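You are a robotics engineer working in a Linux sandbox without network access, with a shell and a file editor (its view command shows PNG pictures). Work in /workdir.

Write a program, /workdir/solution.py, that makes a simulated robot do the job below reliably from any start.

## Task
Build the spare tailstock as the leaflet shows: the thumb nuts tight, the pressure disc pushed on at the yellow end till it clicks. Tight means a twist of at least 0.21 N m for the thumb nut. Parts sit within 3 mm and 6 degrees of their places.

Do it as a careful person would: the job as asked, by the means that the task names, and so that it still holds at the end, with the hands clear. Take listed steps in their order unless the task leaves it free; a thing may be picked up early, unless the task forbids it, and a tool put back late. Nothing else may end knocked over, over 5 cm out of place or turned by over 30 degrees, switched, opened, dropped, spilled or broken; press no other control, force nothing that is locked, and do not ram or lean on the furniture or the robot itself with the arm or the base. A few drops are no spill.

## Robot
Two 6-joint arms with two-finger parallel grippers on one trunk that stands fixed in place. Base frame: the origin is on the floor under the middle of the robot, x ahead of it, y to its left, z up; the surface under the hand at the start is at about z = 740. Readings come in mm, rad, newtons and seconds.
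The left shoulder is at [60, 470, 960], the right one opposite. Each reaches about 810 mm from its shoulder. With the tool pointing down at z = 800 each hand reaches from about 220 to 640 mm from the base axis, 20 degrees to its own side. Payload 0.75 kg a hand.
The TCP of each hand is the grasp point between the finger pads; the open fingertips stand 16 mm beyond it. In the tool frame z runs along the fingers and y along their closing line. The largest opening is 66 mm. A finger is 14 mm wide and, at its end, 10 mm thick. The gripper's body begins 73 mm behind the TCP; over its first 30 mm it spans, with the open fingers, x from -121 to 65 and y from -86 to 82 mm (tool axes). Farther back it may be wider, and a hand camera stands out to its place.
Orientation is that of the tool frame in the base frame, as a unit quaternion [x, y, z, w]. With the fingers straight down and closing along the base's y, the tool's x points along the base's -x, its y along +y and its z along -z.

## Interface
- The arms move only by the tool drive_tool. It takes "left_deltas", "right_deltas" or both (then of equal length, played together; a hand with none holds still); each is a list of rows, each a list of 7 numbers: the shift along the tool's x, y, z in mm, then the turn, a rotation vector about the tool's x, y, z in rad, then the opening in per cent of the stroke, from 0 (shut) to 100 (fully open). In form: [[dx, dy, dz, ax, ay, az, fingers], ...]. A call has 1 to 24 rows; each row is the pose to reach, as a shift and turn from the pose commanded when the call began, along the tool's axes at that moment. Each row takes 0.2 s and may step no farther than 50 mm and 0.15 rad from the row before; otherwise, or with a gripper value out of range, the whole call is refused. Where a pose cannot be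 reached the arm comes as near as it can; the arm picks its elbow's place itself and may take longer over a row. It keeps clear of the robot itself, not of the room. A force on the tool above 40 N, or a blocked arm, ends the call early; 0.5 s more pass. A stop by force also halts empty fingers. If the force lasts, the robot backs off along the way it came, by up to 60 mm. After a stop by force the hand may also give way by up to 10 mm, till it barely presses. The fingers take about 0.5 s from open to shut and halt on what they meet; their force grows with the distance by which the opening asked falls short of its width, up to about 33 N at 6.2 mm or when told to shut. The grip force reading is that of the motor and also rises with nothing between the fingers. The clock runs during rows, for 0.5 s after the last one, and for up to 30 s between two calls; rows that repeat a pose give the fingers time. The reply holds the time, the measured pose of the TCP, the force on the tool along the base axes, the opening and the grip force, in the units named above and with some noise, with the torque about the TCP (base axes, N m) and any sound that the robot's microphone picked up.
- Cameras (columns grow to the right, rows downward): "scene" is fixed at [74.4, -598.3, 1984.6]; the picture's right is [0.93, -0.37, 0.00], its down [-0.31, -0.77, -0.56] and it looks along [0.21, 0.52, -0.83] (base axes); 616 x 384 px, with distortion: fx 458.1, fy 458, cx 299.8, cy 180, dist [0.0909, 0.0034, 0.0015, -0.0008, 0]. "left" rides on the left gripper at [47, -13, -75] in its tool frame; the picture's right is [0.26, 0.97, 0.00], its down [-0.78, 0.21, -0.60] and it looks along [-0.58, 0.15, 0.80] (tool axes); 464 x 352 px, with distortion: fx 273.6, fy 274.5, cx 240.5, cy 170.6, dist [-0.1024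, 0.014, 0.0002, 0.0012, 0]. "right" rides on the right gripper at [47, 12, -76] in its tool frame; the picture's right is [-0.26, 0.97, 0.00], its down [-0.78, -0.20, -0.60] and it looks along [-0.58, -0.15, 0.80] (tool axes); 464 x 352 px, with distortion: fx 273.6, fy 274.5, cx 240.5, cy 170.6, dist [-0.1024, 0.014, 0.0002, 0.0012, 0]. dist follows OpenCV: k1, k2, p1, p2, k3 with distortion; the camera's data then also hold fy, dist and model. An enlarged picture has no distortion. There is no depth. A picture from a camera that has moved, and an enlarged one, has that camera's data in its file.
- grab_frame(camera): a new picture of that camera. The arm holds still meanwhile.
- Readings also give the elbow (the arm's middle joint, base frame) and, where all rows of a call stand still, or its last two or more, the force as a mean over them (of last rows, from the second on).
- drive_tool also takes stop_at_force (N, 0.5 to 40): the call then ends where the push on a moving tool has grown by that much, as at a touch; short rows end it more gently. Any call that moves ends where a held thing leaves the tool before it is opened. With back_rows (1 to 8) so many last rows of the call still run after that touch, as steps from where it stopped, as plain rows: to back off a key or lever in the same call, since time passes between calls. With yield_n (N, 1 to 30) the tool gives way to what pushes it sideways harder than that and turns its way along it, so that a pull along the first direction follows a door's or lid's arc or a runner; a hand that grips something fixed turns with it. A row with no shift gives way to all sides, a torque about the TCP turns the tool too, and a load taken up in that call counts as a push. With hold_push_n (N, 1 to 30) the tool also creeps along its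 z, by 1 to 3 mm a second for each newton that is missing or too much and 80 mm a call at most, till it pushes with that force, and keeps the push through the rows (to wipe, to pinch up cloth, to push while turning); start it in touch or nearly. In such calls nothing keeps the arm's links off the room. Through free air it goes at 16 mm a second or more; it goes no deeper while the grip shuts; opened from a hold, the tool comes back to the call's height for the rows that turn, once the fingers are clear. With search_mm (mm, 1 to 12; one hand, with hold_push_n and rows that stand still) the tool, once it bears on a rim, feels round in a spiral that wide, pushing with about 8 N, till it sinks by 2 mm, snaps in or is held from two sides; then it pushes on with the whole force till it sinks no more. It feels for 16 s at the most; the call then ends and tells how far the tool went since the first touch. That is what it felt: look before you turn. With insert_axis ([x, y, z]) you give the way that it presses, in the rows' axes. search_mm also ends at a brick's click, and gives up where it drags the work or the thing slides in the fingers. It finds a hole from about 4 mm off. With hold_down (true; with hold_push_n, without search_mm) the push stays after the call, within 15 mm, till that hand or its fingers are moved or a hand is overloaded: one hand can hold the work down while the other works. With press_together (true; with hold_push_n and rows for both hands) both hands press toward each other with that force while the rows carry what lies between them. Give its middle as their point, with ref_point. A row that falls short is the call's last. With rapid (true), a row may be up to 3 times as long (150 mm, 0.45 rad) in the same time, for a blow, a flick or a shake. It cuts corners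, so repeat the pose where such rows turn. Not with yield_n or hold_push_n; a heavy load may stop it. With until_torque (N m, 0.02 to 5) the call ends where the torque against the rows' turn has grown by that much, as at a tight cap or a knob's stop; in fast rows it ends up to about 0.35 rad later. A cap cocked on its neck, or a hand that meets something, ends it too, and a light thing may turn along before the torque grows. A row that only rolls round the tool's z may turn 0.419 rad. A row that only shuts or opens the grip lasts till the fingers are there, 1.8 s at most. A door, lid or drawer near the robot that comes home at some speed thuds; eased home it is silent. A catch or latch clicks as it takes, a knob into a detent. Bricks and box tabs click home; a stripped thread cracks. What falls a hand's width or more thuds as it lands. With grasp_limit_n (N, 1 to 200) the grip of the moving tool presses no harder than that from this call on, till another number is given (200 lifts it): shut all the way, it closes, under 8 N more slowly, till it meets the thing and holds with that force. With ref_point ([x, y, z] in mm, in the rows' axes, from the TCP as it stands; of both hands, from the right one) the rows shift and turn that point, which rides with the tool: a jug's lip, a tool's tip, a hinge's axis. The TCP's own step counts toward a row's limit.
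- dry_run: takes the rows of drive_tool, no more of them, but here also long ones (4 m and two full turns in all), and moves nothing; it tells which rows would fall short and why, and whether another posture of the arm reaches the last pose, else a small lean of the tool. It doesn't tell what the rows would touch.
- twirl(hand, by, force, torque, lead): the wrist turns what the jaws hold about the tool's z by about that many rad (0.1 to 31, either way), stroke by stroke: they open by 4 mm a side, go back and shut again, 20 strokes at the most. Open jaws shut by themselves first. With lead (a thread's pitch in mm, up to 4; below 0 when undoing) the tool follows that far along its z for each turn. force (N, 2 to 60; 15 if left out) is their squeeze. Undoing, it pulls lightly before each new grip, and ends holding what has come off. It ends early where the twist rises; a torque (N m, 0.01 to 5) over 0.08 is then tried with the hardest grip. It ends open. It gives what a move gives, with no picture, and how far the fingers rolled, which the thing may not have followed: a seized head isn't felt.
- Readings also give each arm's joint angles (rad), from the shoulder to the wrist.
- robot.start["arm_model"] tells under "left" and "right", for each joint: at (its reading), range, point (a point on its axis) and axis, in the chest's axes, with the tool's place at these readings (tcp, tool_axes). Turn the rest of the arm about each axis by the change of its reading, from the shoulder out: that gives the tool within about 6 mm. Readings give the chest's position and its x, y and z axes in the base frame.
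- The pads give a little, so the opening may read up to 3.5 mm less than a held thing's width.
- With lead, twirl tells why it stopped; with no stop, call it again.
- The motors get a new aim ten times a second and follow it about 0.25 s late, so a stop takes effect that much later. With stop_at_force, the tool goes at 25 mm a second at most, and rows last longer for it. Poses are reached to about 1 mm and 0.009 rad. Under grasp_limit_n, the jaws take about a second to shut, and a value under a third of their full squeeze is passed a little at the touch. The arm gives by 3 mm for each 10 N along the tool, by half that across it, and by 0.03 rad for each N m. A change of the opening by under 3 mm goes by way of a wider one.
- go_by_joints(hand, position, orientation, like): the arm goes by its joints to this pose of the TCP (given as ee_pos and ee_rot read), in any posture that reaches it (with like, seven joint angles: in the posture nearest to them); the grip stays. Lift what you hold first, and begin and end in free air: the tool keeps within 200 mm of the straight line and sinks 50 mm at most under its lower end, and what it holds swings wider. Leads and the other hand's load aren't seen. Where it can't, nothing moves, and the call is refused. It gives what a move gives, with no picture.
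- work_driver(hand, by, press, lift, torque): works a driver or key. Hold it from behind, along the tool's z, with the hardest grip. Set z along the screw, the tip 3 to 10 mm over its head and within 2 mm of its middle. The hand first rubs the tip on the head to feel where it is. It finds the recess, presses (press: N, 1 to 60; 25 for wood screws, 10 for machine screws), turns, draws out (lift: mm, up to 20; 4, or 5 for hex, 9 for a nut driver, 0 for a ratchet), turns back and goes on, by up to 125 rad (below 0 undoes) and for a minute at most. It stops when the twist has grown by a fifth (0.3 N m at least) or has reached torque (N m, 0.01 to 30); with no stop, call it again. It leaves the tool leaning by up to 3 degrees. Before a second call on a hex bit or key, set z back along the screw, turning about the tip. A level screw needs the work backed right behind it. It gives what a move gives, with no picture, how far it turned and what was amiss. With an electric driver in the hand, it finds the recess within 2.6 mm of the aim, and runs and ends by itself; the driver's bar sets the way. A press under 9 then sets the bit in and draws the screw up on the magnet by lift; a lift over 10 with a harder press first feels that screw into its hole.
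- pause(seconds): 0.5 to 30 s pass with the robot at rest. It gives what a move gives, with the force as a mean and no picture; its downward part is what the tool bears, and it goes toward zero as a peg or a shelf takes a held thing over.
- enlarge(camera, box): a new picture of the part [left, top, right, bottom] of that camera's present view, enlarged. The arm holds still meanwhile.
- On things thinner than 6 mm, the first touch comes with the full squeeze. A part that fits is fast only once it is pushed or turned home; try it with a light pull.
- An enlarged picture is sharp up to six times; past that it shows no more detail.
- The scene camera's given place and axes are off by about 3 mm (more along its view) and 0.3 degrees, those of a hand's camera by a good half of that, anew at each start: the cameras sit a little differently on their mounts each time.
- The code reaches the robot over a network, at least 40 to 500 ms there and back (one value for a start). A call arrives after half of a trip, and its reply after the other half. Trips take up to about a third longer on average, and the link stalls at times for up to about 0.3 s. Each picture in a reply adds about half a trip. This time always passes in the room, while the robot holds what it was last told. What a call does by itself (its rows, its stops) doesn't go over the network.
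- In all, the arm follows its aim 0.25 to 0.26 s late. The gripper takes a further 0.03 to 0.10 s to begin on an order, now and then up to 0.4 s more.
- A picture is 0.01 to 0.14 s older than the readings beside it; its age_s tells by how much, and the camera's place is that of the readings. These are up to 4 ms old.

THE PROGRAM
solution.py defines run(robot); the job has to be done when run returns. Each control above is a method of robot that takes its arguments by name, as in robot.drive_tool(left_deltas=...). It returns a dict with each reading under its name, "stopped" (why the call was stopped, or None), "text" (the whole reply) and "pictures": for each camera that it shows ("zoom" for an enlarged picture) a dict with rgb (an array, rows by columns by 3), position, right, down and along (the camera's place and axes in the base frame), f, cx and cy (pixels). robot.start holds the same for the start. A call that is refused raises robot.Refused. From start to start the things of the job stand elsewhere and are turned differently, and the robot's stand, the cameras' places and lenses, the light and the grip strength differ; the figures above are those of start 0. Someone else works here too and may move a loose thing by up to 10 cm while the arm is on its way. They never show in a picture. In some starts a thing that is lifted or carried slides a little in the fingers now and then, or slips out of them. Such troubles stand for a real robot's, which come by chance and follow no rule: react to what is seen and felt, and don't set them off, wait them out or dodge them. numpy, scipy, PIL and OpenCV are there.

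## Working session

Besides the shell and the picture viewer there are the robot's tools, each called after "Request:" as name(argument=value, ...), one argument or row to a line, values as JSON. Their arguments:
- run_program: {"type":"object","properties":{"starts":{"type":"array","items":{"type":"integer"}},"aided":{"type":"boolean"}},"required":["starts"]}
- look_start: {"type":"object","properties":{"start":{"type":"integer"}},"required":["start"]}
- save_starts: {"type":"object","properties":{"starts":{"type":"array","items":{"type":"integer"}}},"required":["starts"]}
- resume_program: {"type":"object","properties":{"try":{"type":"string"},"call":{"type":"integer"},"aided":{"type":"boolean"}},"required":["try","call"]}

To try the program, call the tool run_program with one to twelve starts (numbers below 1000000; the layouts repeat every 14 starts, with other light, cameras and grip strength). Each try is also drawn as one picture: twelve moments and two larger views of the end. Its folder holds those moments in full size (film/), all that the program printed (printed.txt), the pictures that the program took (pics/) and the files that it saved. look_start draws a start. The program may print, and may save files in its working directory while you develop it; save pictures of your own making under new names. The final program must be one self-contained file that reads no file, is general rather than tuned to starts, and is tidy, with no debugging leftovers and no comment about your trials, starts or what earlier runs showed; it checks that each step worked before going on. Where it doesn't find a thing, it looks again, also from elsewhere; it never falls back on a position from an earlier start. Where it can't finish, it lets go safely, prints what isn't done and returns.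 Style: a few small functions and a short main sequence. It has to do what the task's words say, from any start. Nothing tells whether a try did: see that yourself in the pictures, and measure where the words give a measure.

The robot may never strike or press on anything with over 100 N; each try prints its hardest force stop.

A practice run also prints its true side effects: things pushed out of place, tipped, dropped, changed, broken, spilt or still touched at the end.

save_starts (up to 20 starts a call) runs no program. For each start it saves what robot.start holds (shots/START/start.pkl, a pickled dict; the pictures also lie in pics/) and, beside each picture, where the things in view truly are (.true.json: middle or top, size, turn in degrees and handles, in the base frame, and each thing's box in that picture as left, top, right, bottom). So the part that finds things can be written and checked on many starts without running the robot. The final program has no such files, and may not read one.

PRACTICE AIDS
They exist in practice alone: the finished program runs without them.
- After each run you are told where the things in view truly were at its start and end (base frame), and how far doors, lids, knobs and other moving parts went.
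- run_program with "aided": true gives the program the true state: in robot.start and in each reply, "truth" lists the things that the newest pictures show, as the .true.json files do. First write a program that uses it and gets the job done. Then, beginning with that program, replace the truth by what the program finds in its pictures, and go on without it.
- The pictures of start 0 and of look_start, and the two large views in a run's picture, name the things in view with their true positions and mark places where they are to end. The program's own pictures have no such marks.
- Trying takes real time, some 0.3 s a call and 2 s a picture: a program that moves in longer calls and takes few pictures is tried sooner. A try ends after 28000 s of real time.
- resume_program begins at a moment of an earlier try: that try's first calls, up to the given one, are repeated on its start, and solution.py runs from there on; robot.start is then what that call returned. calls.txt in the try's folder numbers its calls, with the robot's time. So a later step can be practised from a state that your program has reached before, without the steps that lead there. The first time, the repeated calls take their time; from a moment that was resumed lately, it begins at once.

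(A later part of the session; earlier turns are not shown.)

```bash
cd /workdir; cat src/a_geom.py src/b_parts.py
```

```text
from functools import cached_property, lru_cache
from itertools import product
from types import SimpleNamespace

import cv2
import numpy as np
from scipy.sparse.csgraph import dijkstra
from scipy.spatial import ConvexHull, KDTree
from scipy.spatial.distance import cdist
from scipy.spatial.transform import Rotation

# ------------------------------------------------------------------ poses and solids

X, Y, Z = np.eye(3)
HALF, FULL = np.pi, 2 * np.pi
RANDOM = np.random.default_rng(0)


def pose(shift=(0, 0, 0), turn=(0, 0, 0)):
    """A 4 x 4 pose from a shift (mm) and a rotation vector (rad)."""
    T = np.eye(4)
    T[:3, 3] = shift
    if any(turn):
        T[:3, :3] = cv2.Rodrigues(np.array(turn, float))[0]
    return T


def turned(axis, angle):
    return pose(turn=np.multiply(axis, angle))


def shifted(T, shift):
    return pose(shift) @ T


def inv(T):
    out = np.eye(4)
    out[:3, :3] = T[:3, :3].T
    out[:3, 3] = -T[:3, :3].T @ T[:3, 3]
    return out


def apply(T, points):
    return np.asarray(points) @ T[:3, :3].T + T[:3, 3]


def twist(T):
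    """Shift and rotation vector of a pose, as six numbers."""
    return np.r_[T[:3, 3], Rotation.from_matrix(T[:3, :3]).as_rotvec()]


def untwist(six):
    return pose(six[:3], six[3:])


def norm(v, axis=-1):
    return np.linalg.norm(v, axis=axis)


def unit(v):
    return v / np.maximum(np.linalg.norm(v, axis=-1, keepdims=True), 1e-9)


def box(xs, ys, zs):
    return np.array([(x, y, z) for x in xs for y in ys for z in zs], float)


def prism(outline, ys):
    """A convex outline of (x, z) points, drawn out along y."""
    return np.array([(x, y, z) for x, z in outline for y in ys], float)


def lathe(profile, at=(0, 0), sides=24):
    """A convex profile of (radius, height) points, spun round an upright axis."""
    rim = np.exp(2j * np.pi * np.arange(sides) / sides) * 2 / (1 + np.cos(np.pi / sides))
    return np.array([(at[0] + r * p.real, at[1] + r * p.imag, h) for r, h in profile for p in rim])


def both_sides(points, axis=0):
    return [points, points * (1 - 2 * np.eye(3)[axis])]


class Solid:
    """A union of convex pieces; each piece is given as (points, paint)."""

    def __init__(self, pieces):
        self.pieces = pieces
        self.vertices = np.vstack([points for points, _ in pieces])
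        self.splits = np.cumsum([len(points) for points, _ in pieces])[:-1]
        self.paints = np.array([paint for _, paint in pieces])
        planes, edges, normals, base = [], [], [], 0
        for points, _ in pieces:
            hull = ConvexHull(points)
            faces = hull.equations
            planes.append(faces[np.unique(faces.round(4) + 0.0, axis=0, return_index=True)[1]])
            for i, around in enumerate(hull.neighbors):
                for k, j in enumerate(around):
                    if j > i and faces[i, :3] @ faces[j, :3] < 0.99999:
                        edges.append(base + np.delete(hull.simplices[i], k))
                        normals.append(faces[[i, j], :3])
            base += len(points)
        self.planes = np.vstack(planes).astype(np.float32)
        self.owner = np.repeat(np.arange(len(planes)), [len(p) for p in planes])
        self.starts = np.flatnonzero(np.diff(self.owner, prepend=-1))
        self.edges, self.normals = np.array(edges), np.array(normals)
        self.sharp = np.sum(self.normals[:, 0] * self.normals[:, 1], 1) < 0.88
        self.centre = (self.vertices.min(0) + self.vertices.max(0)) / 2
        self.radius = norm(self.vertices - self.centre).max()

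    @cached_property
    def cloud(self):
        """Points all over the surface, crowded toward the edges."""
        triangles = np.vstack([points[ConvexHull(points).simplices] for points, _ in self.pieces])
        sides = triangles - np.roll(triangles, 1, 1)
        counts = norm(np.cross(sides[:, 0], sides[:, 1])) / 40 + norm(sides).max(1) / 20
        triangles = np.repeat(triangles, np.int32(counts + RANDOM.random(len(counts))), 0)
        return np.vstack([self.vertices, np.einsum('ni,nij->nj', RANDOM.dirichlet([0.4] * 3, len(triangles)), triangles)])

    @cached_property
    def corners(self):
        return self.vertices[ConvexHull(self.vertices).vertices]

    @cached_property
    def samples(self):
        return np.vstack([self.corners, RANDOM.permutation(self.cloud)[:80]])

    def bottom(self, T):
        return (self.vertices @ T[2, :3]).min() + T[2, 3]

    def cast(self, eye, rays):
        """Distance, face normal and paint where unit rays from the eye first meet the solid."""
        depth, normal, paint = np.full(len(rays), 1e6), np.zeros((len(rays), 3)), np.full(len(rays), -1)
        near = np.flatnonzero(norm(np.cross(rays, self.centre - eye)) < self.radius)
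        if len(near):
            slope = self.planes[:, :3] @ rays[near].T.astype(np.float32) + np.float32(1e-12)
            t = -(self.planes[:, :3] @ eye + self.planes[:, 3]).astype(np.float32)[:, None] / slope
            entries = np.where(slope < 0, t, np.float32(-1e9))
            entry = np.maximum.reduceat(entries, self.starts)
            leave = np.minimum.reduceat(np.where(slope < 0, np.float32(1e9), t), self.starts)
            entry[(entry > leave) | (entry < 0)] = 1e6
            piece = entry.argmin(0)
            depth[near] = entry.min(0)
            normal[near] = self.planes[np.where(self.owner[:, None] == piece, entries, -2e9).argmax(0), :3]
            paint[near] = self.paints[piece]
        return depth, normal, np.where(depth < 1e6, paint, -1)

    def outline(self, eye, step):
        """Points along the creases and contours that face the eye, as (edge's ends, share of the way)."""
        a, b = self.vertices[self.edges[:, 0]], self.vertices[self.edges[:, 1]]
        front = np.einsum('ijk,ik->ij', self.normals, eye - a) > 0
        shown = np.flatnonzero((front[:, 0] != front[:, 1]) | (self.sharp & front.any(1)))
        ends = np.cumsum(norm(np.cross(b[shown] - a[shown], unit(a[shown] - eye))))
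        along = np.arange(step / 2, ends[-1], step)
        which = np.searchsorted(ends, along)
        lengths = np.diff(ends, prepend=0)[which]
        return self.edges[shown[which]], (1 - (ends[which] - along) / lengths)[:, None]

    def clearance(self, points):
        """Roughly how far each point lies outside the solid."""
        heights = self.planes[:, :3] @ points.T.astype(np.float32) + self.planes[:, 3:]
        return np.maximum.reduceat(heights, self.starts).min(0)


# ------------------------------------------------------------------ the things on the bench

TABLE = 740.0
GREEN, GOLD, WOOD, DARK, STEEL, BORE, SHINY, UNSURE, NOTHING = *range(8), -1
STUDS = [(x, y) for y in (50, -50) for x in (45, -45)]
PLATE_TOP, STUD_TOP, AXIS = 15.3, 81.7, 52.3


def painted(paint, *pieces):
    return [(points, paint) for points in pieces]


def plate_pieces():
    studs = [lathe([(3.9, 5), (3.9, STUD_TOP - 0.9), (3, STUD_TOP)], at, 12) for at in STUDS]
    bolts = [lathe([(6.3, 5), (6.3, 21)], (x, 86.7), 12) for x in (-62, 62)]
    return (painted(STEEL, box((-79.8, 79.8), (-87.6, 100), (0, PLATE_TOP))) + painted(SHINY, *studs, *bolts)
            + painted(GOLD, box((-79.8, 79.8), (-103.8, -87.6), (0, PLATE_TOP))))


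def stud_holes(top):
    return painted(DARK, *both_sides(lathe([(4.9, top - 2), (4.9, top + 0.02)], (45, 0), 16)))


def block_pieces():
    foot = prism([(-70, 0), (70, 0), (70, 11.2), (60, 15.5), (-60, 15.5), (-70, 11.2)], (-14, 14))
    tower = prism([(18.3, 5), (60, 5), (60, 15.5), (58, 42), (20.1, 42), (18.3, 39.4)], (-14, 14))
    return painted(GREEN, foot, box((-19, 19), (-14, 14), (5, 19.7)), *both_sides(tower)) + stud_holes(42)


def shell_pieces():
    bore = [(10.65 * np.cos(a), 20.8 - 10.65 * np.sin(a)) for a in np.linspace(0, np.pi, 9)]
    bed = [prism([p, q, (p[0], 3.7), (q[0], 3.7)], (-18.6, 18.6)) for p, q in zip(bore, bore[1:])]
    cheek = prism([(10.65, 0), (19.15, 0), (23, 3.85), (23, 20.8), (10.65, 20.8)], (14.7, 18.6))
    flange = [*both_sides(cheek), box((-11, 11), (14.7, 18.6), (0, 5))]
    wall = box((10.65, 17.15), (-15, 15), (3.7, 20.8))
    return painted(GOLD, *bed, *both_sides(wall), *flange, *[p * [1, -1, 1] for p in flange])


def cap_pieces():
    ear = box((18, 58), (-14, 14), (0, 13.7))
    crown = prism([(36 * np.sin(a), 36 * np.cos(a) - 6) for a in np.radians(range(-60, 61, 15))], (-14, 14))
    nipple = [lathe([(r, 25), (r, top)], sides=12) for r, top in ((3.45, 32.3), (2.3, 37.4))]
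    return painted(GREEN, *both_sides(ear), crown) + painted(GOLD, *nipple) + stud_holes(13.7)


def nut_pieces():
    return (painted(STEEL, lathe([(8.4, 0), (8.4, 20)]), lathe([(13.6, 15), (13.6, 27)]))
            + painted(BORE, lathe([(5.1, -0.02), (5.1, 27.02)], sides=16)))


def spindle_pieces():
    collars = [lathe([(14, z - 4), (15, z - 3), (15, z + 3), (14, z + 4)]) for z in (-10.5, 41.5)]
    shaft = [lathe([(5.5, -92), (7, -90), (7, -70)]), lathe([(10, -76), (10, 92)])]
    return painted(DARK, *collars) + painted(SHINY, *shaft)


def disc_pieces():
    rim = lathe([(27, -11.5), (28, -10.5), (28, -0.5), (27, 0.5)], sides=32)
    return (painted(DARK, rim, lathe([(17, -3), (17, 17.5)], sides=32))
            + painted(STEEL, lathe([(15, -9), (15, -13.5), (11.2, -17.5)]))
            + painted(BORE, lathe([(8.7, 15), (8.7, 17.52)], sides=16)))


def board_pieces():
    pegs = [lathe([(3, 2), (3, 17)], (0, y), 8) for y in (-75, -25, 25, 75)]
    return painted(WOOD, box((-25, 25), (-100, 100), (0, 9))) + painted(UNSURE, *pegs)


FOUND, SET, BOTH = 1, 2, 3


class Kind(Solid):
    """A sort of thing: its shape and colours, how it may lie, and how it may be held.

    A lie is (tilt, span of distinct headings, whether a thing may be found so, set down so, or both).
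    A hold is (point between the pads, how far beyond the TCP that point is, closing direction, width, cost).
    """

    def __init__(self, name, pieces, count, colours, lies, holds=(), folds=2):
        super().__init__(pieces)
        self.name, self.count, self.colours, self.holds = name, count, colours, holds
        self.girth = int(np.sort(np.ptp(self.vertices, axis=0))[1] / 2)
        self.symmetries = np.array([turned(Z, FULL * k / folds) for k in range(folds)])
        tilted = [pose(turn=tilt) @ pose(-self.centre) for tilt, _, _ in lies]
        lies = [(shifted(T, Z * (TABLE - self.bottom(T))), *lie[1:]) for T, lie in zip(tilted, lies)]
        self.lies, self.rests = ([(T, span) for T, span, use in lies if use & wanted] for wanted in (FOUND, SET))


UPRIGHT, FLIPPED, ON_SIDE, ON_END = 0 * X, HALF * X, -HALF / 2 * X, HALF / 2 * Y
PLATE = Kind('plate', plate_pieces(), 1, [STEEL, GOLD], [(UPRIGHT, FULL, FOUND)])
STAND = Kind('spindle rest', painted(WOOD, box((-30, 30), (-150, 150), (0, 9))), 1, [WOOD], [(UPRIGHT, HALF, FOUND)])
BOARD = Kind('nut board', board_pieces(), 1, [WOOD], [(UPRIGHT, HALF, FOUND)])
BLOCK = Kind('block', block_pieces(), 2, [GREEN],
             [(UPRIGHT, HALF, BOTH), (ON_SIDE, FULL, BOTH), (FLIPPED, HALF, FOUND)],
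             [((0, 0, 13), 8, Y, 28, 0), *[((x, 0, 29), 8, X, 40.5, 3) for x in (-38.7, 38.7)]])
CAP = Kind('cap', cap_pieces(), 2, [GREEN],
           [(UPRIGHT, HALF, BOTH), (ON_SIDE, FULL, FOUND), (0.47 * ON_SIDE, FULL, SET)],
           [((0, 0, 25.5), 9, Y, 28, 0),
            *[((x, -9.5, 6.85), 12, closing, 13.7, 3) for x in (-43, 43) for closing in (Z, -Z)]])
SHELL = Kind('shell', shell_pieces(), 4, [GOLD],
             [(UPRIGHT, HALF, BOTH), (FLIPPED, HALF, BOTH), (ON_SIDE, FULL, BOTH), (ON_END, FULL, BOTH)],
             [((0, 0, 10.5), 9, Y, 37.2, 0), ((0, 0, 7), 9, X, 34.3, 0), ((0, 0, 12), 9, X, 34.3, 0.2),
              *[((x, 0, z), 10, Y, 37.2, 3) for x in (-12, 12) for z in (7, 13.8)],
              *[((0, y, z), 10, X, 46, 4) for y in (-13, 13) for z in (7, 13.8)]])
DISC = Kind('disc', disc_pieces(), 1, [STEEL], [(ON_SIDE, FULL, BOTH), (UPRIGHT, 0, FOUND), (FLIPPED, 0, BOTH)],
            [((0, 0, -5.5), 10, X, 56, 0)], 36)
SPINDLE = Kind('spindle', spindle_pieces(), 1, [STEEL], [(ON_SIDE, FULL, BOTH)], [((0, 0, 8), 8, X, 20, 0)], 36)
NUT = Kind('nut', nut_pieces(), 4, [STEEL],
           [(UPRIGHT, 0, BOTH), (FLIPPED, 0, FOUND), (ON_SIDE, FULL, BOTH), (0.79 * ON_SIDE, FULL, FOUND)],
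           [((0, 0, 23.5), 8, X, 27.2, 0), ((0, 0, 20), 10, X, 27.2, 0.3), ((0, 0, 4), 10, X, 16.8, 0.5)], 24)
MASS = {BLOCK: 0.3, CAP: 0.15, SHELL: 0.1, DISC: 0.18, SPINDLE: 0.48, NUT: 0.07}
ON_STAND = {SPINDLE: (0, 44, 33), DISC: (0, -117, 37)}
FIXTURES = [PLATE, STAND, BOARD]
KINDS = [*FIXTURES, BLOCK, CAP, SHELL, DISC, SPINDLE, NUT]

STROKE = 66.1


@lru_cache
def hand(width, padded=False):
    """The hand in the tool's frame, open by this much; padded, with room to spare round the fingertips."""
    finger = np.vstack([box((-1.3, 8.4), (0, 2.4), [15.6]), box((-15.8, 16.6), (3.9, 20), [-25])])
    if padded:
        finger = np.vstack([finger, box((-7, 8.4), (0, 10), [15.6])])
    knuckle = np.vstack([box((-16.5, 17.5), (3, 21), [-24]), box((-26, 31), (4, 28), (-43, -57)),
                         box((-21, 22), (5, 28), [-72])])
    palm = [box((-22, 22), (-84, 84), (-102, -72)), box((-40, 24), (-25, 25), (-205, -100)),
            box((20, 66), (-27, 27), (-92, -66)),
            prism([(-40, -135), (-90, -135), (-127, -110), (-113, -86), (-40, -100)], (-24, 24))]
    solid = Solid(painted(DARK, *both_sides(finger + Y * width / 2, 1))
                  + painted(UNSURE, *both_sides(knuckle + Y * width / 2, 1), *palm))
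    solid.sharp[:] = False
    return solid


UPPER_ARM = Solid(painted(UNSURE, box((-45, 45), (-50, 50), (-100, 240)), box((-45, 105), (-60, 60), (230, 345))))
FOREARM = Solid(painted(UNSURE, box((-45, 320), (-45, 45), (-35, 35))))
DECK_EDGE = box((180, 155), range(-600, 601, 8), (836, 810))


class Seat:
    """A place in the tailstock: its pose on the plate and the way that a part comes from.

    entries: how far out along that way the part meets something; home: how far it slides on by itself;
    play: how far aside it may then be; sweeps: radii within which to feel for an entry; on: seats it has to suit.
    """

    def __init__(self, name, kind, place, tilt=UPRIGHT, way=Z, entries=(), home=2.5, play=2.8, sweeps=(3.5, 5), on=()):
        self.name, self.kind, self.pose, self.way, self.thing = name, kind, pose(place, tilt), way, None
        self.entries, self.home, self.play, self.sweeps, self.on = entries, home, play, sweeps, on


BLOCKS = [Seat('a block', BLOCK, (0, y, PLATE_TOP), entries=[66.4]) for y in (-50, 50)]
LOWER = [Seat('a lower shell', SHELL, (0, y, AXIS - 20.8), entries=[25.8], on=[below])
         for y, below in zip((-50, 50), BLOCKS)]
SHAFT = Seat('the spindle', SPINDLE, (0, -15.5, AXIS), ON_SIDE, entries=[15], on=LOWER)
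UPPER_SHELLS = [Seat('an upper shell', SHELL, (0, y, AXIS + 20.8), FLIPPED, entries=[15, 5], on=[below])
                for y, below in zip((-50, 50), BLOCKS)]
CAPS = [Seat('a cap', CAP, (0, y, 58.3), entries=[23.4, 14.8], on=[below]) for y, below in zip((-50, 50), UPPER_SHELLS)]
NUTS = [Seat('a thumb nut', NUT, (x, y, 72), entries=[9.7], home=8.8, play=1.5) for x, y in STUDS]
END = Seat('the pressure disc', DISC, (0, -108.5, AXIS), ON_SIDE, -Y, entries=[13], home=9.5, sweeps=[2], on=[SHAFT])
SEATS = [*BLOCKS, *LOWER, SHAFT, *UPPER_SHELLS, *CAPS, *NUTS, END]
```

```bash
cd /workdir; cat src/c_sight.py
```

```text
# ------------------------------------------------------------------ what is known, and how well

class Belief:
    """The errors of all joint readings, camera mounts and poses of things, kept by one Kalman filter."""

    def __init__(self, slots=30):
        self.mean, self.cov = np.zeros(6 * slots), np.zeros((6 * slots, 6 * slots))
        self.free = [slice(6 * i, 6 * i + 6) for i in range(slots)]

    def renew(self, slot, spread, keep=0.0):
        """Forget the six errors in this slot, all but the given share."""
        self.mean[slot] *= keep
        self.cov[slot] *= keep
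        self.cov[:, slot] *= keep
        self.cov[slot, slot] += np.diag(np.square(spread)) * (1 - keep ** 2)


def loose(shift, turn):
    return np.repeat([shift, turn], 3)


def flat(shift, turn, height=0.1):
    return np.array([shift, shift, height, 0.001, 0.001, turn])


class Body:
    """A thing or a camera that stands in the room or rides on a parent, at a pose that is not known exactly."""

    def __init__(self, belief, kind=None):
        self.belief, self.kind, self.slot = belief, kind, belief.free.pop()
        self.local, self.parent, self.odd = None, None, False

    def put(self, local, spread, parent=None):
        self.local, self.parent, self.odd = local, parent, False
        self.pivot = apply(local, self.kind.centre) if self.kind else local[:3, 3]
        self.belief.renew(self.slot, spread)
        return self

    def loosen(self, spread):
        """Allow for a small unseen move."""
        self.belief.cov[self.slot, self.slot] += np.diag(np.square(spread))

    @property
    def base(self):
        return self.parent.pose if self.parent else np.eye(4)

    @property
    def pose(self):
        error = self.belief.mean[self.slot]
        return self.base @ pose(self.pivot + error[:3], error[3:]) @ shifted(self.local, -self.pivot)

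    @property
    def centre(self):
        return apply(self.pose, self.kind.centre)

    def motion(self, about):
        """How each error of the belief shifts and turns this body at the given point."""
        out = self.parent.motion(about) if self.parent else np.zeros((6, len(self.belief.mean)))
        base = self.base
        axes = base[:3, :3]
        out[:3, self.slot] = np.c_[axes, np.cross(axes.T, about - apply(base, self.pivot)).T]
        out[3:, self.slot] = np.c_[0 * axes, axes]
        return out


# ------------------------------------------------------------------ pictures

TRUST = np.array([1, 1, 0.7, 1, 1, 1, 0.3, 0, 1])
TINTED = np.eye(9, 4)


def frame_of(picture):
    u, _, v = np.linalg.svd(np.c_[picture['right'], picture['down'], picture['along']])
    T = pose(picture['position'])
    T[:3, :3] = u @ v
    return T


def lens_of(picture):
    return np.array([[picture['f'], 0, picture['cx'] - 0.5],
                     [0, picture.get('fy', picture['f']), picture['cy'] - 0.5], [0, 0, 1]])


def project(lens, points):
    pixels = points @ lens.T
    return pixels[..., :2] / np.maximum(pixels[..., 2:], 1e-3)


def on_level(frame, lens, pixels, height):
    """Where the rays of these pixels meet a level plane."""
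    rays = np.c_[pixels, np.ones(len(pixels))] @ (frame[:3, :3] @ np.linalg.inv(lens)).T
    return frame[:3, 3] + rays * (height - frame[2, 3]) / np.minimum(rays[:, 2:], -1e-3)


def hues(colours):
    return np.log(colours[..., ::2].clip(1) / colours[..., 1:2].clip(1))


def bench_colour(picture):
    """The commonest hue where this camera looks at the bench, at a standard brightness."""
    rgb = cv2.blur(np.float32(picture['rgb']), (5, 5))
    rows, columns = np.nonzero(rgb.mean(2) > 60)
    spots = on_level(frame_of(picture), lens_of(picture), np.c_[columns, rows], TABLE)
    colours = rgb[rows, columns][(abs(spots[:, :2] - [450, 0]) < [200, 600]).all(1)]
    alike = (norm(hues(colours) - hue) < 0.03 for hue in hues(colours[::len(colours) // 60 + 1]))
    colour = np.median(colours[max(alike, key=np.sum)], 0)
    return colour * 140 / colour[1]


def exposure(rgb, colour):
    """How much brighter than the given colour the bench is in this picture."""
    rgb = cv2.blur(np.float32(rgb), (5, 5))[::4, ::4]
    bench = rgb[(norm(hues(rgb) - hues(colour)) < 0.035) & (rgb[..., 1] > 0.5 * colour[1])]
    return np.percentile(bench[:, 1], 65) / colour[1] if len(bench) > 200 else 1


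def ramp(values, low, high):
    return np.clip((values - low) / (high - low), 0, 1)


class View:
    """One picture, with what is needed to lay the outlines of solids over it."""

    def __init__(self, picture, camera, aim=np.eye(4)):
        self.camera, self.aim, self.lens = camera, aim, lens_of(picture)
        self.rgb = np.float32(picture['rgb'] / exposure(picture['rgb'], camera.colour))
        self.size = np.array(self.rgb.shape[1::-1])
        self.image = cv2.GaussianBlur(np.sqrt(self.rgb.clip(0) / 255), (0, 0), 0.6)
        shade = np.log((255 * self.image ** 2 + 10) / np.float32(camera.colour + 10))
        red, green, blue = cv2.split(shade)
        gold = (ramp(green - blue + 0.12 * ramp(green, 0.17, 0.27), 0.26, 0.38)
                * ramp(red - green + 0.2 * ramp(green, 0.15, 0.3), 0.02, 0.08))
        self.tints = cv2.merge([ramp(green - red, 0.07, 0.19) * ramp(green - blue, -0.35, -0.15), gold,
                                ramp(red - green, 0.06, 0.13) * (1 - gold), ramp(green, 0, -1.3)])
        self.cool, self.light, self.fields = (blue - red) * (1 - self.tints[..., GREEN]), green, []

    @property
    def frame(self):
        return self.camera.pose @ self.aim

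    def pixels(self, points):
        return project(self.lens, apply(inv(self.frame), points))

    def field(self, level):
        """Gradients of the tints and the run of all edges, blurred by 2 ** level pixels."""
        if not self.fields:
            across, down = (cv2.Sobel(self.image, -1, *order) / 8 for order in ((1, 0), (0, 1)))
            run = np.dstack([(across ** 2 - down ** 2).sum(2), 2 * (across * down).sum(2)])
            run *= 0.4 / (norm(run)[..., None] + 0.025 ** 2)
            slopes = [cv2.Sobel(self.tints, -1, *order) / 8 for order in ((1, 0), (0, 1))]
            self.fields = [cv2.GaussianBlur(np.dstack([*slopes, run]), (0, 0), 0.8)]
            self.fields.append(cv2.GaussianBlur(self.fields[0], (0, 0), 1.6) * 2)
        while len(self.fields) <= level:
            self.fields.append(cv2.GaussianBlur(self.fields[-1], (0, 0), 3)[::2, ::2] * 2)
        return self.fields[level], 2 ** max(level - 1, 0)

    def edges(self, solid, placed, others, about, step=4):
        """The visible edges of a placed solid: their pixels, normals, paints and flow under a small motion."""
        frame = self.frame
        T = inv(frame) @ placed
        eye = inv(T)[:3, 3]
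        ends, share = solid.outline(eye, step * max(norm(eye - solid.centre), 80) / self.lens[0, 0])
        a, b = apply(T, solid.vertices[ends[:, 0]]), apply(T, solid.vertices[ends[:, 1]])
        points = a + (b - a) * share
        pixel = project(self.lens, points)
        inside = (points[:, 2] > 10) & (pixel > 3).all(1) & (pixel < self.size - 4).all(1)
        points, pixel, side = points[inside], pixel[inside], unit(np.cross(points, b - a)[inside])
        rays = unit(np.vstack([points + 0.08 * side, points - 0.08 * side])) @ frame[:3, :3].T
        depth, normal, paint = first_hits(frame[:3, 3], rays, [(solid, placed), *others])
        depth, normal, paint = depth.reshape(2, -1) - norm(points), normal.reshape(2, -1, 3), paint.reshape(2, -1)
        differ = (abs(depth[0] - depth[1]) > 2) | (np.sum(normal[0] * normal[1], 1) < 0.88) | (paint[0] != paint[1])
        weight = TRUST[paint].min(0)
        shown = differ & (depth.max(0) > -0.6) & (abs(depth.min(0)) < 4) & (weight > 0)
        points, pixel = points[shown], pixel[shown]
        slope = (self.lens[:2] - pixel[:, :, None] * Z) / points[:, 2, None, None] @ frame[:3, :3].T
        lever = apply(frame, points) - about
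        return SimpleNamespace(pixel=pixel, normal=unit(side[shown, :2]), paint=paint.T[shown], weight=weight[shown],
                               flow=np.dstack([slope, np.cross(lever[:, None], slope)]),
                               scale=self.lens[0, 0] / points[:, 2])

    def peaks(self, edges, reach):
        """Along each edge's normal: where the picture has edges, and how well their colours suit."""
        steps = np.arange(-reach - 2, reach + 2.1, 0.5)
        spots = np.float32(edges.pixel[:, None] + steps[:, None] * edges.normal[:, None])
        along = np.float32(edges.normal[:, None, ::-1] * [1.2, -1.2])
        image = sum(cv2.remap(self.image, spots + k * along, None, cv2.INTER_CUBIC, None, cv2.BORDER_REPLICATE)
                    for k in (-1, 0, 1)) / 3
        slope = norm(image[:, 4:-2] - image[:, 2:-4])
        before, here, after = slope[:, :-2], slope[:, 1:-1], slope[:, 2:]
        peak = (here > before) & (here >= after)
        place = steps[4:-4] + peak * 0.25 * (after - before) / np.maximum(2 * here - after - before, 1e-6)
        tints = cv2.remap(self.tints, spots, None, cv2.INTER_LINEAR, None, cv2.BORDER_REPLICATE)
        ahead, behind = TINTED[edges.paint[:, 0]][:, None], TINTED[edges.paint[:, 1]][:, None]
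        change = np.sum((tints[:, 8:] - tints[:, :-8]) * (ahead - behind), 2)
        same = np.sum(np.minimum(tints[:, 8:], tints[:, :-8]) * ahead, 2)
        plain = 1 - np.minimum(tints[:, 8:], tints[:, :-8])[..., :3].max(2)
        suits = np.where((ahead != behind).any(2), ramp(change, 0, 0.3), np.where(ahead.any(2), ramp(same, 0, 0.5), plain))
        return place, peak * suits * here ** 2 / (here ** 2 + 0.03 ** 2)

    def search(self, edges, spread, draws=400):
        """The small motion within this spread that lays the edges best over the picture, and its merit."""
        some = slice(None, None, len(edges.pixel) // 120 + 1)
        pixel, normal, paint, weight = edges.pixel[some], edges.normal[some], edges.paint[some], edges.weight[some]
        change = TINTED[paint[:, 0]] - TINTED[paint[:, 1]]
        run = np.c_[normal[:, 0] ** 2 - normal[:, 1] ** 2, 2 * normal.prod(1)] * np.where(change.any(1), 0.3, 1)[:, None]
        wish = np.float32(np.c_[change * normal[:, :1], change * normal[:, 1:], run] * (weight / weight.sum())[:, None])
        root = np.linalg.cholesky(spread)
        flow = edges.flow[some].reshape(-1, 6) @ root
        _, sweep, turn = np.linalg.svd(flow / len(pixel) ** 0.5, full_matrices=False)
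        root, flow = root @ turn.T, np.float32(flow @ turn.T)
        top = int(np.clip(np.log2(sweep[0] / 3), 0, 3))
        tries = RANDOM.normal(size=(draws, 6)) * 1.2
        for level in (top, *range(top, -1, -1), 0):
            field, shrink = self.field(level)
            spots = np.int32((np.float32(tries) @ flow.T + np.float32(pixel.ravel())) / shrink + 0.5)
            index = spots[:, 1::2].clip(0, len(field) - 1) * field.shape[1] + spots[:, ::2].clip(0, field.shape[1] - 1)
            merit = 2.5 * field.reshape(-1, 10).take(index, 0).reshape(len(tries), -1) @ wish.ravel()
            order = np.argsort(np.sum(tries ** 2, 1) / 100 - merit)
            best = tries[order[:draws // 16]]
            stir = RANDOM.normal(size=(7 * len(best), 6)) * np.minimum(0.5, 0.6 * 2 ** level / (sweep + 1e-6))
            tries = np.vstack([best, np.repeat(best, 7, 0) + stir])
        return root @ best[0], merit[order[0]]


def first_hits(eye, rays, solids):
    depth, normal, paint = np.full(len(rays), 1e6), np.zeros((len(rays), 3)), np.full(len(rays), NOTHING)
    for solid, T in solids:
        near, facing, colour = solid.cast(apply(inv(T), eye), rays @ T[:3, :3])
        nearer = near < depth
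        depth[nearer], normal[nearer], paint[nearer] = near[nearer], facing[nearer] @ T[:3, :3].T, colour[nearer]
    return depth, normal, paint


def nearest_edges(place, strength, shift, blur):
    pull = strength * np.exp(-0.5 * ((place - shift[:, None]) / blur) ** 2)
    total = pull.sum(1)
    return (pull * place).sum(1) / (total + 1e-9), total / (total + 0.15)


def fit(view, body, others, enough=0.45, search=True):
    """Lay a body over the picture and, if enough of its edges agree, learn from it.

    Gives the share of the edges that agree, how many were in sight, and the pose found.
    """
    belief = body.belief
    before, about = belief.mean.copy(), body.centre
    link = body.motion(about) - view.camera.motion(about)
    ray = about - view.frame[:3, 3]
    bias = np.hypot(0.15, 0.6 * norm(ray) / view.lens[0, 0]) / body.kind.radius
    size_error = np.r_[ray * bias, 0, 0, 0]
    spread = link @ belief.cov @ link.T + np.diag(loose(0.12, bias) ** 2) + np.outer(size_error, size_error)
    gain = belief.cov @ link.T
    for blurs in [None] * search + [(2.5, 2, 1.5, 1.2), (1.2, 1, 0.8, 0.8)]:
        edges = view.edges(body.kind, body.pose, others, about)
        if edges.weight.sum() < 8:
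            belief.mean = before
            return SimpleNamespace(share=0, seen=0, pose=body.pose)
        moved, step = link @ (belief.mean - before), np.zeros(6)
        if blurs is None:
            if np.einsum('nij,jk,nik', edges.flow, spread, edges.flow) / len(edges.flow) > 2 ** 2:
                step = view.search(edges, spread, 800)[0]
        else:
            rows = np.einsum('ni,nij->nj', edges.normal, edges.flow)
            peaks = view.peaks(edges, int(3 * blurs[0] + 1))
            for blur in blurs:
                shift, agree = nearest_edges(*peaks, rows @ step, blur)
                weight = agree * edges.weight
                weight *= min(0.5, 30 / (weight.sum() + 1e-9)) / (0.4 ** 2 + (0.2 * edges.scale) ** 2)
                told = (rows.T * weight) @ rows
                step = np.linalg.solve(np.eye(6) + spread @ told, spread @ rows.T @ (weight * shift) - moved)
        belief.mean = before + gain @ np.linalg.solve(spread, moved + step)
    result = SimpleNamespace(share=np.average(agree, weights=edges.weight), seen=edges.weight.sum(), pose=body.pose)
    if result.share >= enough:
        belief.cov -= gain @ told @ np.linalg.solve(np.eye(6) + spread @ told, gain.T)
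        belief.cov = (belief.cov + belief.cov.T) / 2
    else:
        belief.mean = before
    return result
```

```bash
cd /workdir; cat src/d_arm.py src/e_bench.py
```

```text
# ------------------------------------------------------------------ the arms

UPPER, FORE, WRIST, KINK = np.hypot(300, 59.55), 300.0, 199.7, np.arctan2(59.55, 300)
LINKS = [(np.eye(4), Z), (np.eye(4), Y), (pose((59.55, 0, 300), -HALF / 2 * Y), Y),
         (pose(200 * X), X), (pose(100 * X), Y), (pose(104.7 * X), X)]
FLANGE = pose(95 * X, HALF / 2 * Y)
LIMITS = np.array([[-2.9, -1.7, 0.1, -2.9, 0.25, -2.9], [2.9, 1.17, 2.6, 2.9, 2.1, 2.9]])
FULL_REACH, CLEAR_HEIGHT = 601, TABLE + 125
EASY_BURDEN, FULL_BURDEN = 1130, 1205
DOWN = turned(Y, HALF)


class Trouble(Exception):
    """Something that keeps a step from being done."""


class Slipped(Exception):
    """The held part has left the fingers."""


def link_frames(shoulder, q):
    """The frames of the six links and of the tool."""
    frames = [pose(shoulder)]
    for (link, axis), angle in zip(LINKS, q):
        frames.append(frames[-1] @ link @ turned(axis, angle))
    return np.array([*frames[1:], frames[-1] @ FLANGE])


def solve(shoulder, T):
    """Joint angles for one or many tool poses, or as near as the arm reaches, and the reach that each asks for."""
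    wrist = T[..., :3, 3] - WRIST * T[..., :3, 2] - shoulder
    reach, waist = norm(wrist), np.arctan2(wrist[..., 1], wrist[..., 0])
    bend = np.arccos((reach.clip(50, FULL_REACH) ** 2 - UPPER ** 2 - FORE ** 2) / (2 * UPPER * FORE))
    lean = np.arccos(wrist[..., 2] / reach) - np.arctan2(FORE * np.sin(bend), UPPER + FORE * np.cos(bend))
    outward = np.stack([np.cos(waist), np.sin(waist), 0 * waist], -1)
    along = np.sin(lean + bend)[..., None] * outward + np.cos(lean + bend)[..., None] * Z
    across = np.cross(Z, outward)
    M = np.stack([along, across, np.cross(along, across)], -2) @ T[..., :3, :3]
    return np.stack([waist, lean - KINK, bend + KINK, np.arctan2(M[..., 1, 2], -M[..., 2, 2]),
                     np.arccos(M[..., 0, 2].clip(-1, 1)), np.arctan2(M[..., 0, 1], -M[..., 0, 0])], -1), reach


def levers(q):
    """How far the elbow, the wrist and the tool stand out from the shoulder."""
    _, lean, bend, roll, pitch, _ = np.moveaxis(q, -1, 0)
    hand_out = np.cos(pitch) * np.sin(lean + bend) + np.sin(pitch) * np.cos(roll) * np.cos(lean + bend)
    return np.cumsum([UPPER * np.sin(lean + KINK), FORE * np.sin(lean + bend), WRIST * hand_out], 0)


def burden(q, mass):
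    """The moment (kg mm) that the shoulder bears with this mass in the hand."""
    elbow, wrist, tool = levers(q)
    return 0.86 * elbow + 0.84 * wrist + (0.37 + mass) * tool


def pieces_of(six, shift, turn):
    return int(max(norm(six[:3]) / shift, norm(six[3:]) / turn)) + 1


def straight(start, end, step=35):
    """Poses along a straight way, without the first."""
    way = twist(inv(start) @ end)
    count = pieces_of(way, step, 0.1)
    return [start @ untwist(way * (k + 1) / count) for k in range(count)]


class Arm:
    """One arm: where its tool truly is, and moves that allow for the errors and the friction of its joints."""

    def __init__(self, bench, side):
        self.bench, self.robot, self.belief, self.side = bench, bench.robot, bench.belief, side
        self.sign = 1 if side == 'left' else -1
        self.shoulder, self.senses = np.array([60, 470 * self.sign, 960]), [-self.sign, 1, 1, -self.sign, 1, -self.sign]
        self.offsets, self.slack = self.belief.free.pop(), self.belief.free.pop()
        self.belief.renew(self.offsets, np.full(6, 0.035))
        self.q, self.opening, self.held, self.parked, self.clicked = np.zeros(6), 100, None, False, False
        self.learnt, self.doubt = np.zeros(15), np.diag(np.repeat([3, 0.004, 0.002], [3, 6, 6]) ** 2)
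        self.read(self.robot.start)
        self.lose_command()
        picture = self.robot.start['pictures'][side]
        self.camera = Camera(bench, side).put(inv(self.pose) @ frame_of(picture), loose(2, 0.005), self)

    def read(self, reply):
        q = np.delete(reply[f'{self.side}_joint angles'], 2) * self.senses
        self.belief.renew(self.slack, np.full(6, 0.002), 0.97 * np.exp(-norm(q - self.q) / 0.4))
        self.q, self.width, self.reply = q, reply[f'{self.side}_gripper_width'], reply

    @property
    def error(self):
        return self.belief.mean[self.offsets] + self.belief.mean[self.slack]

    @property
    def frames(self):
        return cached_frames(tuple(self.shoulder), tuple(self.q + self.error))

    @property
    def pose(self):
        return self.frames[-1]

    @property
    def centre(self):
        return self.pose[:3, 3]

    @property
    def kind(self):
        return hand(round(self.width * 2) / 2)

    @property
    def mass(self):
        return MASS[self.held.kind] if self.held else 0

    @property
    def torque(self):
        """The twist with which the wrist turns the hand about its own axis."""
        return -self.pose[:3, 2] @ self.reply[f'{self.side}_moment']

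    def solids(self):
        return [(self.kind, self.pose), (UPPER_ARM, self.frames[1]), (FOREARM, self.frames[2])]

    def motion(self, about):
        axes = np.array([frame[:3, :3] @ axis for frame, (_, axis) in zip(self.frames, LINKS)])
        out = np.zeros((6, len(self.belief.mean)))
        out[:, self.offsets] = out[:, self.slack] = np.c_[np.cross(axes, about - self.frames[:6, :3, 3]), axes].T
        return out

    def loosen(self, spread):
        self.belief.cov[self.slack, self.slack] += np.diag(np.square(spread))

    def joints(self, T):
        """The readings at which the tool is truly at this pose."""
        return solve(self.shoulder, np.array(T))[0] - self.error

    def aim(self, q, way=0):
        """The command that brings the joints to these readings when they move that way (1, -1, or 0 at rest)."""
        elbow, _, tool = levers(q)
        sag = np.array([0, 0.031 * burden(q, 1.8 * self.mass) - 1, 5 + 0.033 * self.mass * (tool - elbow), 0, 2, 0]) / 1000
        friction = np.array([2.5, 7.5 + 0.015 * burden(q, self.mass), 9, 3, 5, 3]) / 1000
        shift, lift, drag = np.split(self.learnt, [3, 9])
        return shifted(link_frames(self.shoulder, q - sag + lift + way * (friction + drag))[-1], shift)

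    def learn(self, miss, way, distance):
        """Put the miss of the joints down to a shift of the aim, to their sag and to their friction."""
        J = self.motion(self.centre)[:, self.offsets]
        miss, causes = J @ miss, np.c_[np.eye(6, 3), J, J * way]
        noise = np.diag(loose(0.7, 0.004) ** 2) + (J * np.where(way, 0.001, 0.01) ** 2) @ J.T
        jump = max(miss[:3] @ miss[:3] - 9, 0.05)
        self.doubt += np.diag(np.repeat([jump, 0.002 ** 2 * min(distance, 1), 0.0002 ** 2], [3, 6, 6]))
        gain = self.doubt @ causes.T @ np.linalg.inv(causes @ self.doubt @ causes.T + noise)
        self.learnt, self.doubt = self.learnt - gain @ miss, self.doubt - gain @ causes @ self.doubt

    def lose_command(self):
        self.command, self.adrift = self.aim(self.q), True

    def regain_command(self):
        """Rise a little, in free air, and so make the commanded pose a known one again."""
        q = self.joints(shifted(self.pose, 25 * Z)).clip(*LIMITS)
        T, like = self.aim(q), np.insert(q * self.senses, 2, 0).tolist()
        try:
            self.read(self.robot.go_by_joints(hand=self.side, position=T[:3, 3].tolist(), like=like,
                                              orientation=Rotation.from_matrix(T[:3, :3]).as_quat().tolist()))
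            self.command, self.adrift = T, False
        except self.robot.Refused:
            pass

    def send(self, commands, **options):
        """Go through commanded poses, in rows as short as they need to be."""
        rows = []
        for T in commands:
            last = rows[-1] if rows else self.command
            way = twist(inv(last) @ T)
            count = pieces_of(way, 48, 0.14)
            rows += [last @ untwist(way * (k + 1) / count) for k in range(count)]
        return self.play(rows, **options)

    def play(self, rows, **options):
        """Play rows, given as commanded poses; tells whether they ran to their end."""
        for first in range(0, len(rows), 24):
            deltas = [[*twist(inv(self.command) @ T).tolist(), self.opening] for T in rows[first:first + 24]]
            self.read(self.robot.drive_tool(**{f'{self.side}_deltas': deltas}, **options))
            self.command, self.parked = rows[first:first + 24][-1], False
            self.clicked |= 'snap' in self.reply['text'] or 'click' in self.reply['text']
            self.adrift |= 'out of reach' in self.reply['text'] or self.q[4] < 0
            short = 'out of reach' in self.reply['text'] and norm((self.command - self.aim(self.q))[:3, 3]) > 15
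            if self.reply['stopped']:
                self.command, self.adrift = link_frames(self.shoulder, self.q)[-1], True
            elif short:
                self.lose_command()
            if self.held and (self.width < 8 or 'left the tool' in self.reply['text']):
                raise Slipped
            if self.reply['stopped'] or short:
                return False
        return True

    def paced(self, path):
        """The path within the joints' ranges, in shorter steps where the shoulder lifts near its strength."""
        out = [self.q]
        for q in np.clip(path, *LIMITS):
            stride = 0.008 + 0.0004 * max(FULL_BURDEN - burden(q, self.mass), 0)
            out += list(np.linspace(out[-1], q, int(max(out[-1][1] - q[1], 0) / stride) + 2)[1:])
        return out[1:]

    def follow(self, path, learn=True, **options):
        """Go through these joint readings, leading each joint by its friction, and come to rest without strain."""
        path = self.paced(path)
        steps = np.diff([self.q, *path], axis=0)
        ways = np.sign(steps) * (abs(steps) > 0.001 / len(path))
        commands = [self.aim(q, way) for q, way in zip(path, ways)]
        done = self.send([*commands, commands[-1], self.aim(path[-1])], **options)
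        miss, distance = self.q - path[-1], abs(steps).sum(0).max()
        if done and learn and abs(miss).max() < 0.1:
            self.learn(miss, ways[-1], distance)
        return done

    def line(self, *poses, step=20, **options):
        legs = [straight(a, b, step) for a, b in zip([self.pose, *poses], poses)]
        return self.follow(self.joints(sum(legs, [])), **options)

    def settle(self, T, way, within):
        """Come to a pose in free air along a way; if it is missed sideways, draw back and come again."""
        for attempt in range(4):
            if not self.line(*[shifted(T, -8 * way)] * bool(attempt), T, step=5):
                return False
            if norm(np.cross(self.centre - T[:3, 3], way)) < within * (1 + attempt / 4):
                break
        return True

    def raised(self, T):
        """This pose, lifted till the hand clears all that stands on the bench.

        A part would tumble and roll far after a high fall, so it goes only as high as the things near it need.
        """
        points, level = apply(T, self.kind.vertices), CLEAR_HEIGHT
        if self.held:
            points = np.vstack([points, apply(T @ inv(self.pose) @ self.held.pose, self.held.kind.samples)])
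            cloud = self.bench.cloud(but=self.held)[::7]
            ground = (cloud[:, 2:] - np.maximum(cdist(cloud[:, :2], points[:, :2]) - 45, 0)).max(0)
            level = np.minimum(ground.clip(TABLE + 20) + 22 + 40 * self.mass, CLEAR_HEIGHT)
        return shifted(T, Z * max(0, (level - points[:, 2]).max()))

    def travel(self, T):
        """Go to a pose with the other arm out of the way; after a stop, try once more, higher up."""
        for other in self.bench.arms:
            if other is not self and not other.parked and not self.bench.parking:
                other.park()
        return self.cross(T, 0) or self.cross(T, 40)

    def cross(self, T, extra):
        """Go up, over and down to a pose; where the hand has to turn, it does so away from the leaflet."""
        if self.adrift and (self.raised(self.pose)[2, 3] < self.centre[2] + 5 or self.line(self.raised(self.pose))):
            self.regain_command()
        ends = [shifted(self.raised(end), extra * Z) for end in (self.pose, T)]
        turning = norm(twist(inv(self.pose) @ T)[3:]) > 0.4 or norm(self.centre - T[:3, 3]) > 200
        inner = [shifted(end, X * min(0, 500 - end[0, 3]) * turning) for end in ends]
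        first, last = self.joints(inner)
        count = int(max(abs(last - first) / [0.075, 0.09, 0.12, 0.12, 0.12, 0.11])) + 1
        over = [link_frames(self.shoulder, q + self.error)[-1] for q in np.linspace(first, last, count + 1)]
        legs = [(self.pose, ends[0]), (ends[0], inner[0]), (inner[1], ends[1]), (ends[1], T)]
        up, back, out, down = [straight(a, b) if norm((a - b)[:3, 3]) > 1 else [] for a, b in legs]
        return self.follow(self.joints([*up, *map(self.raised, back + over[1:] + out), *down]))

    def park(self):
        """Go aside to where the arm hides least of the bench from the fixed camera."""
        def hiding(T):
            points = link_frames(self.shoulder, solve(self.shoulder, T)[0])[[1, 2, 4, 6], :3, 3]
            points = np.linspace(points[:-1], points[1:], 5).reshape(-1, 3)
            eye = self.bench.camera.pose[:3, 3]
            spots = eye + (points - eye) * (eye[2] - TABLE) / np.maximum(eye[2] - points[:, 2:], 50)
            return np.maximum(0, 110 - (abs(spots[:, :2] - [450, 40]) - [230, 560]).max(1)).sum()

        poses = [pose(self.shoulder, Z * self.sign * waist) @ pose((out, 0, -40)) @ DOWN
                 for waist, out in product((0.8, 1.1, 1.4, 1.7), (300, 380, 460))]
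        self.bench.parking = True
        self.travel(min(poses, key=hiding))
        self.bench.parking, self.parked = False, True

    def sweep(self, T, way, radius):
        """Bear lightly toward a pose that something blocks, and circle about it, so that the load finds its way."""
        across = unit(np.cross(way, X))
        angles = np.linspace(0, 1.25 * FULL, 21)[:, None]
        circle = np.minimum(1, 0.35 + angles / 2) * (np.cos(angles) * across + np.sin(angles) * np.cross(way, across))
        self.follow(self.joints([shifted(T, radius * shift) for shift in circle]), learn=False)

    def roll(self, angle, step, **options):
        """Turn the hand about its own axis; tells whether it ran to its end."""
        count = int(abs(angle) / step) + 1
        return self.play([self.command @ turned(Z, angle * (k + 1) / count) for k in range(count)], **options)

    def grip(self, width):
        self.opening = float(np.clip(100 * width / STROKE, 0, 100))
        self.send([self.command] * 3)


cached_frames = lru_cache(8)(link_frames)


# ------------------------------------------------------------------ the bench and its cameras

class Camera(Body):
    def __init__(self, bench, name):
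        super().__init__(bench.belief)
        self.robot, self.name, self.first = bench.robot, name, bench.robot.start['pictures'][name]
        self.size, self.colour = np.array(self.first['rgb'].shape[1::-1]), None

    def pixels(self, points):
        """Where points lie in the camera's own, distorted picture."""
        points = apply(inv(self.pose), points)
        plane = (points[:, :2] / points[:, 2:].clip(1)).clip(-1.2, 1.2)
        plane *= 1 + self.first['dist'][0] * norm(plane)[:, None] ** 2
        return project(lens_of(self.first), np.c_[plane, np.ones(len(plane))])

    def picture(self, points=None):
        """An enlarged picture that holds these points, as far as they are in view; else the whole view."""
        low, high = np.zeros(2), self.size
        if points is not None:
            pixels = self.pixels(points).clip(0, self.size)
            half = self.size * np.clip((np.ptp(pixels, axis=0) / self.size).max(), 1 / 6, 1) / 2
            middle = ((pixels.min(0) + pixels.max(0)) / 2).clip(half, self.size - half)
            low, high = middle - half, middle + half
        corners = np.r_[low, high].round().astype(int).tolist()
        picture = self.robot.enlarge(camera=self.name, box=corners)['pictures']['zoom']
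        if self.colour is None:
            self.colour = bench_colour(picture)
        frame = self.pose
        return dict(picture, position=frame[:3, 3], right=frame[:3, 0], down=frame[:3, 1], along=frame[:3, 2])

    def look(self, thing=None):
        """A new view, narrowed to a thing if one is given."""
        points = thing and apply(thing.pose, thing.kind.corners + 8 * unit(thing.kind.corners - thing.kind.centre))
        return View(self.picture(points), self)


class Bench:
    """The robot, the things on the bench and all that is known of them."""

    def __init__(self, robot):
        self.robot, self.belief, self.parking, self.front = robot, Belief(), False, None
        self.decoys, self.mishaps, self.upset = [], [], set()
        self.things = [Body(self.belief, kind) for kind in KINDS for _ in range(kind.count)]
        self.plate = self.things[0]
        self.camera = Camera(self, 'scene')
        self.camera.put(frame_of(self.camera.first), np.zeros(6))
        self.arms = [Arm(self, side) for side in ('left', 'right')]

    def known(self, *kinds):
        return [thing for thing in self.things if thing.local is not None and thing.kind in (kinds or KINDS)]

    def missing(self, *kinds):
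        return [thing for thing in self.things if thing.local is None and thing.kind in kinds]

    def lying(self, *kinds):
        """The known parts that are neither held nor built in."""
        return [thing for thing in self.known(*kinds) if not thing.parent and thing.kind not in FIXTURES]

    def nearer_arm(self, point):
        return min(self.arms, key=lambda arm: norm(point - arm.shoulder))

    def solids(self, but=None):
        placed = [(thing.kind, thing.pose) for thing in self.known() if thing is not but]
        return placed + [solid for arm in self.arms if arm is not but for solid in arm.solids()]

    def cloud(self, but=None):
        """Points on all that a hand has to keep clear of."""
        return np.vstack([DECK_EDGE, *(apply(thing.pose, thing.kind.cloud) for thing in self.known() if thing is not but)])

    def fit(self, view, body, **options):
        return fit(view, body, self.solids(but=body), **options)

    def measure(self, view, body, spread, mover=None):
        """Fit a body after a move, its own or another's, of about this size or several times as much.

        Tells whether the body was found.
        """
        belief = self.belief
        tries = [(0.5, belief.mean, belief.cov)]
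        for scale in (1, 5, 10):
            belief.mean, belief.cov = tries[0][1].copy(), tries[0][2].copy()
            (mover or body).loosen(scale * spread)
            tries.append((self.fit(view, body, enough=0).share - scale / 250, belief.mean, belief.cov))
            if tries[-1][0] > 0.7:
                break
        merit, belief.mean, belief.cov = max(tries, key=lambda entry: entry[0])
        return merit > 0.5
```

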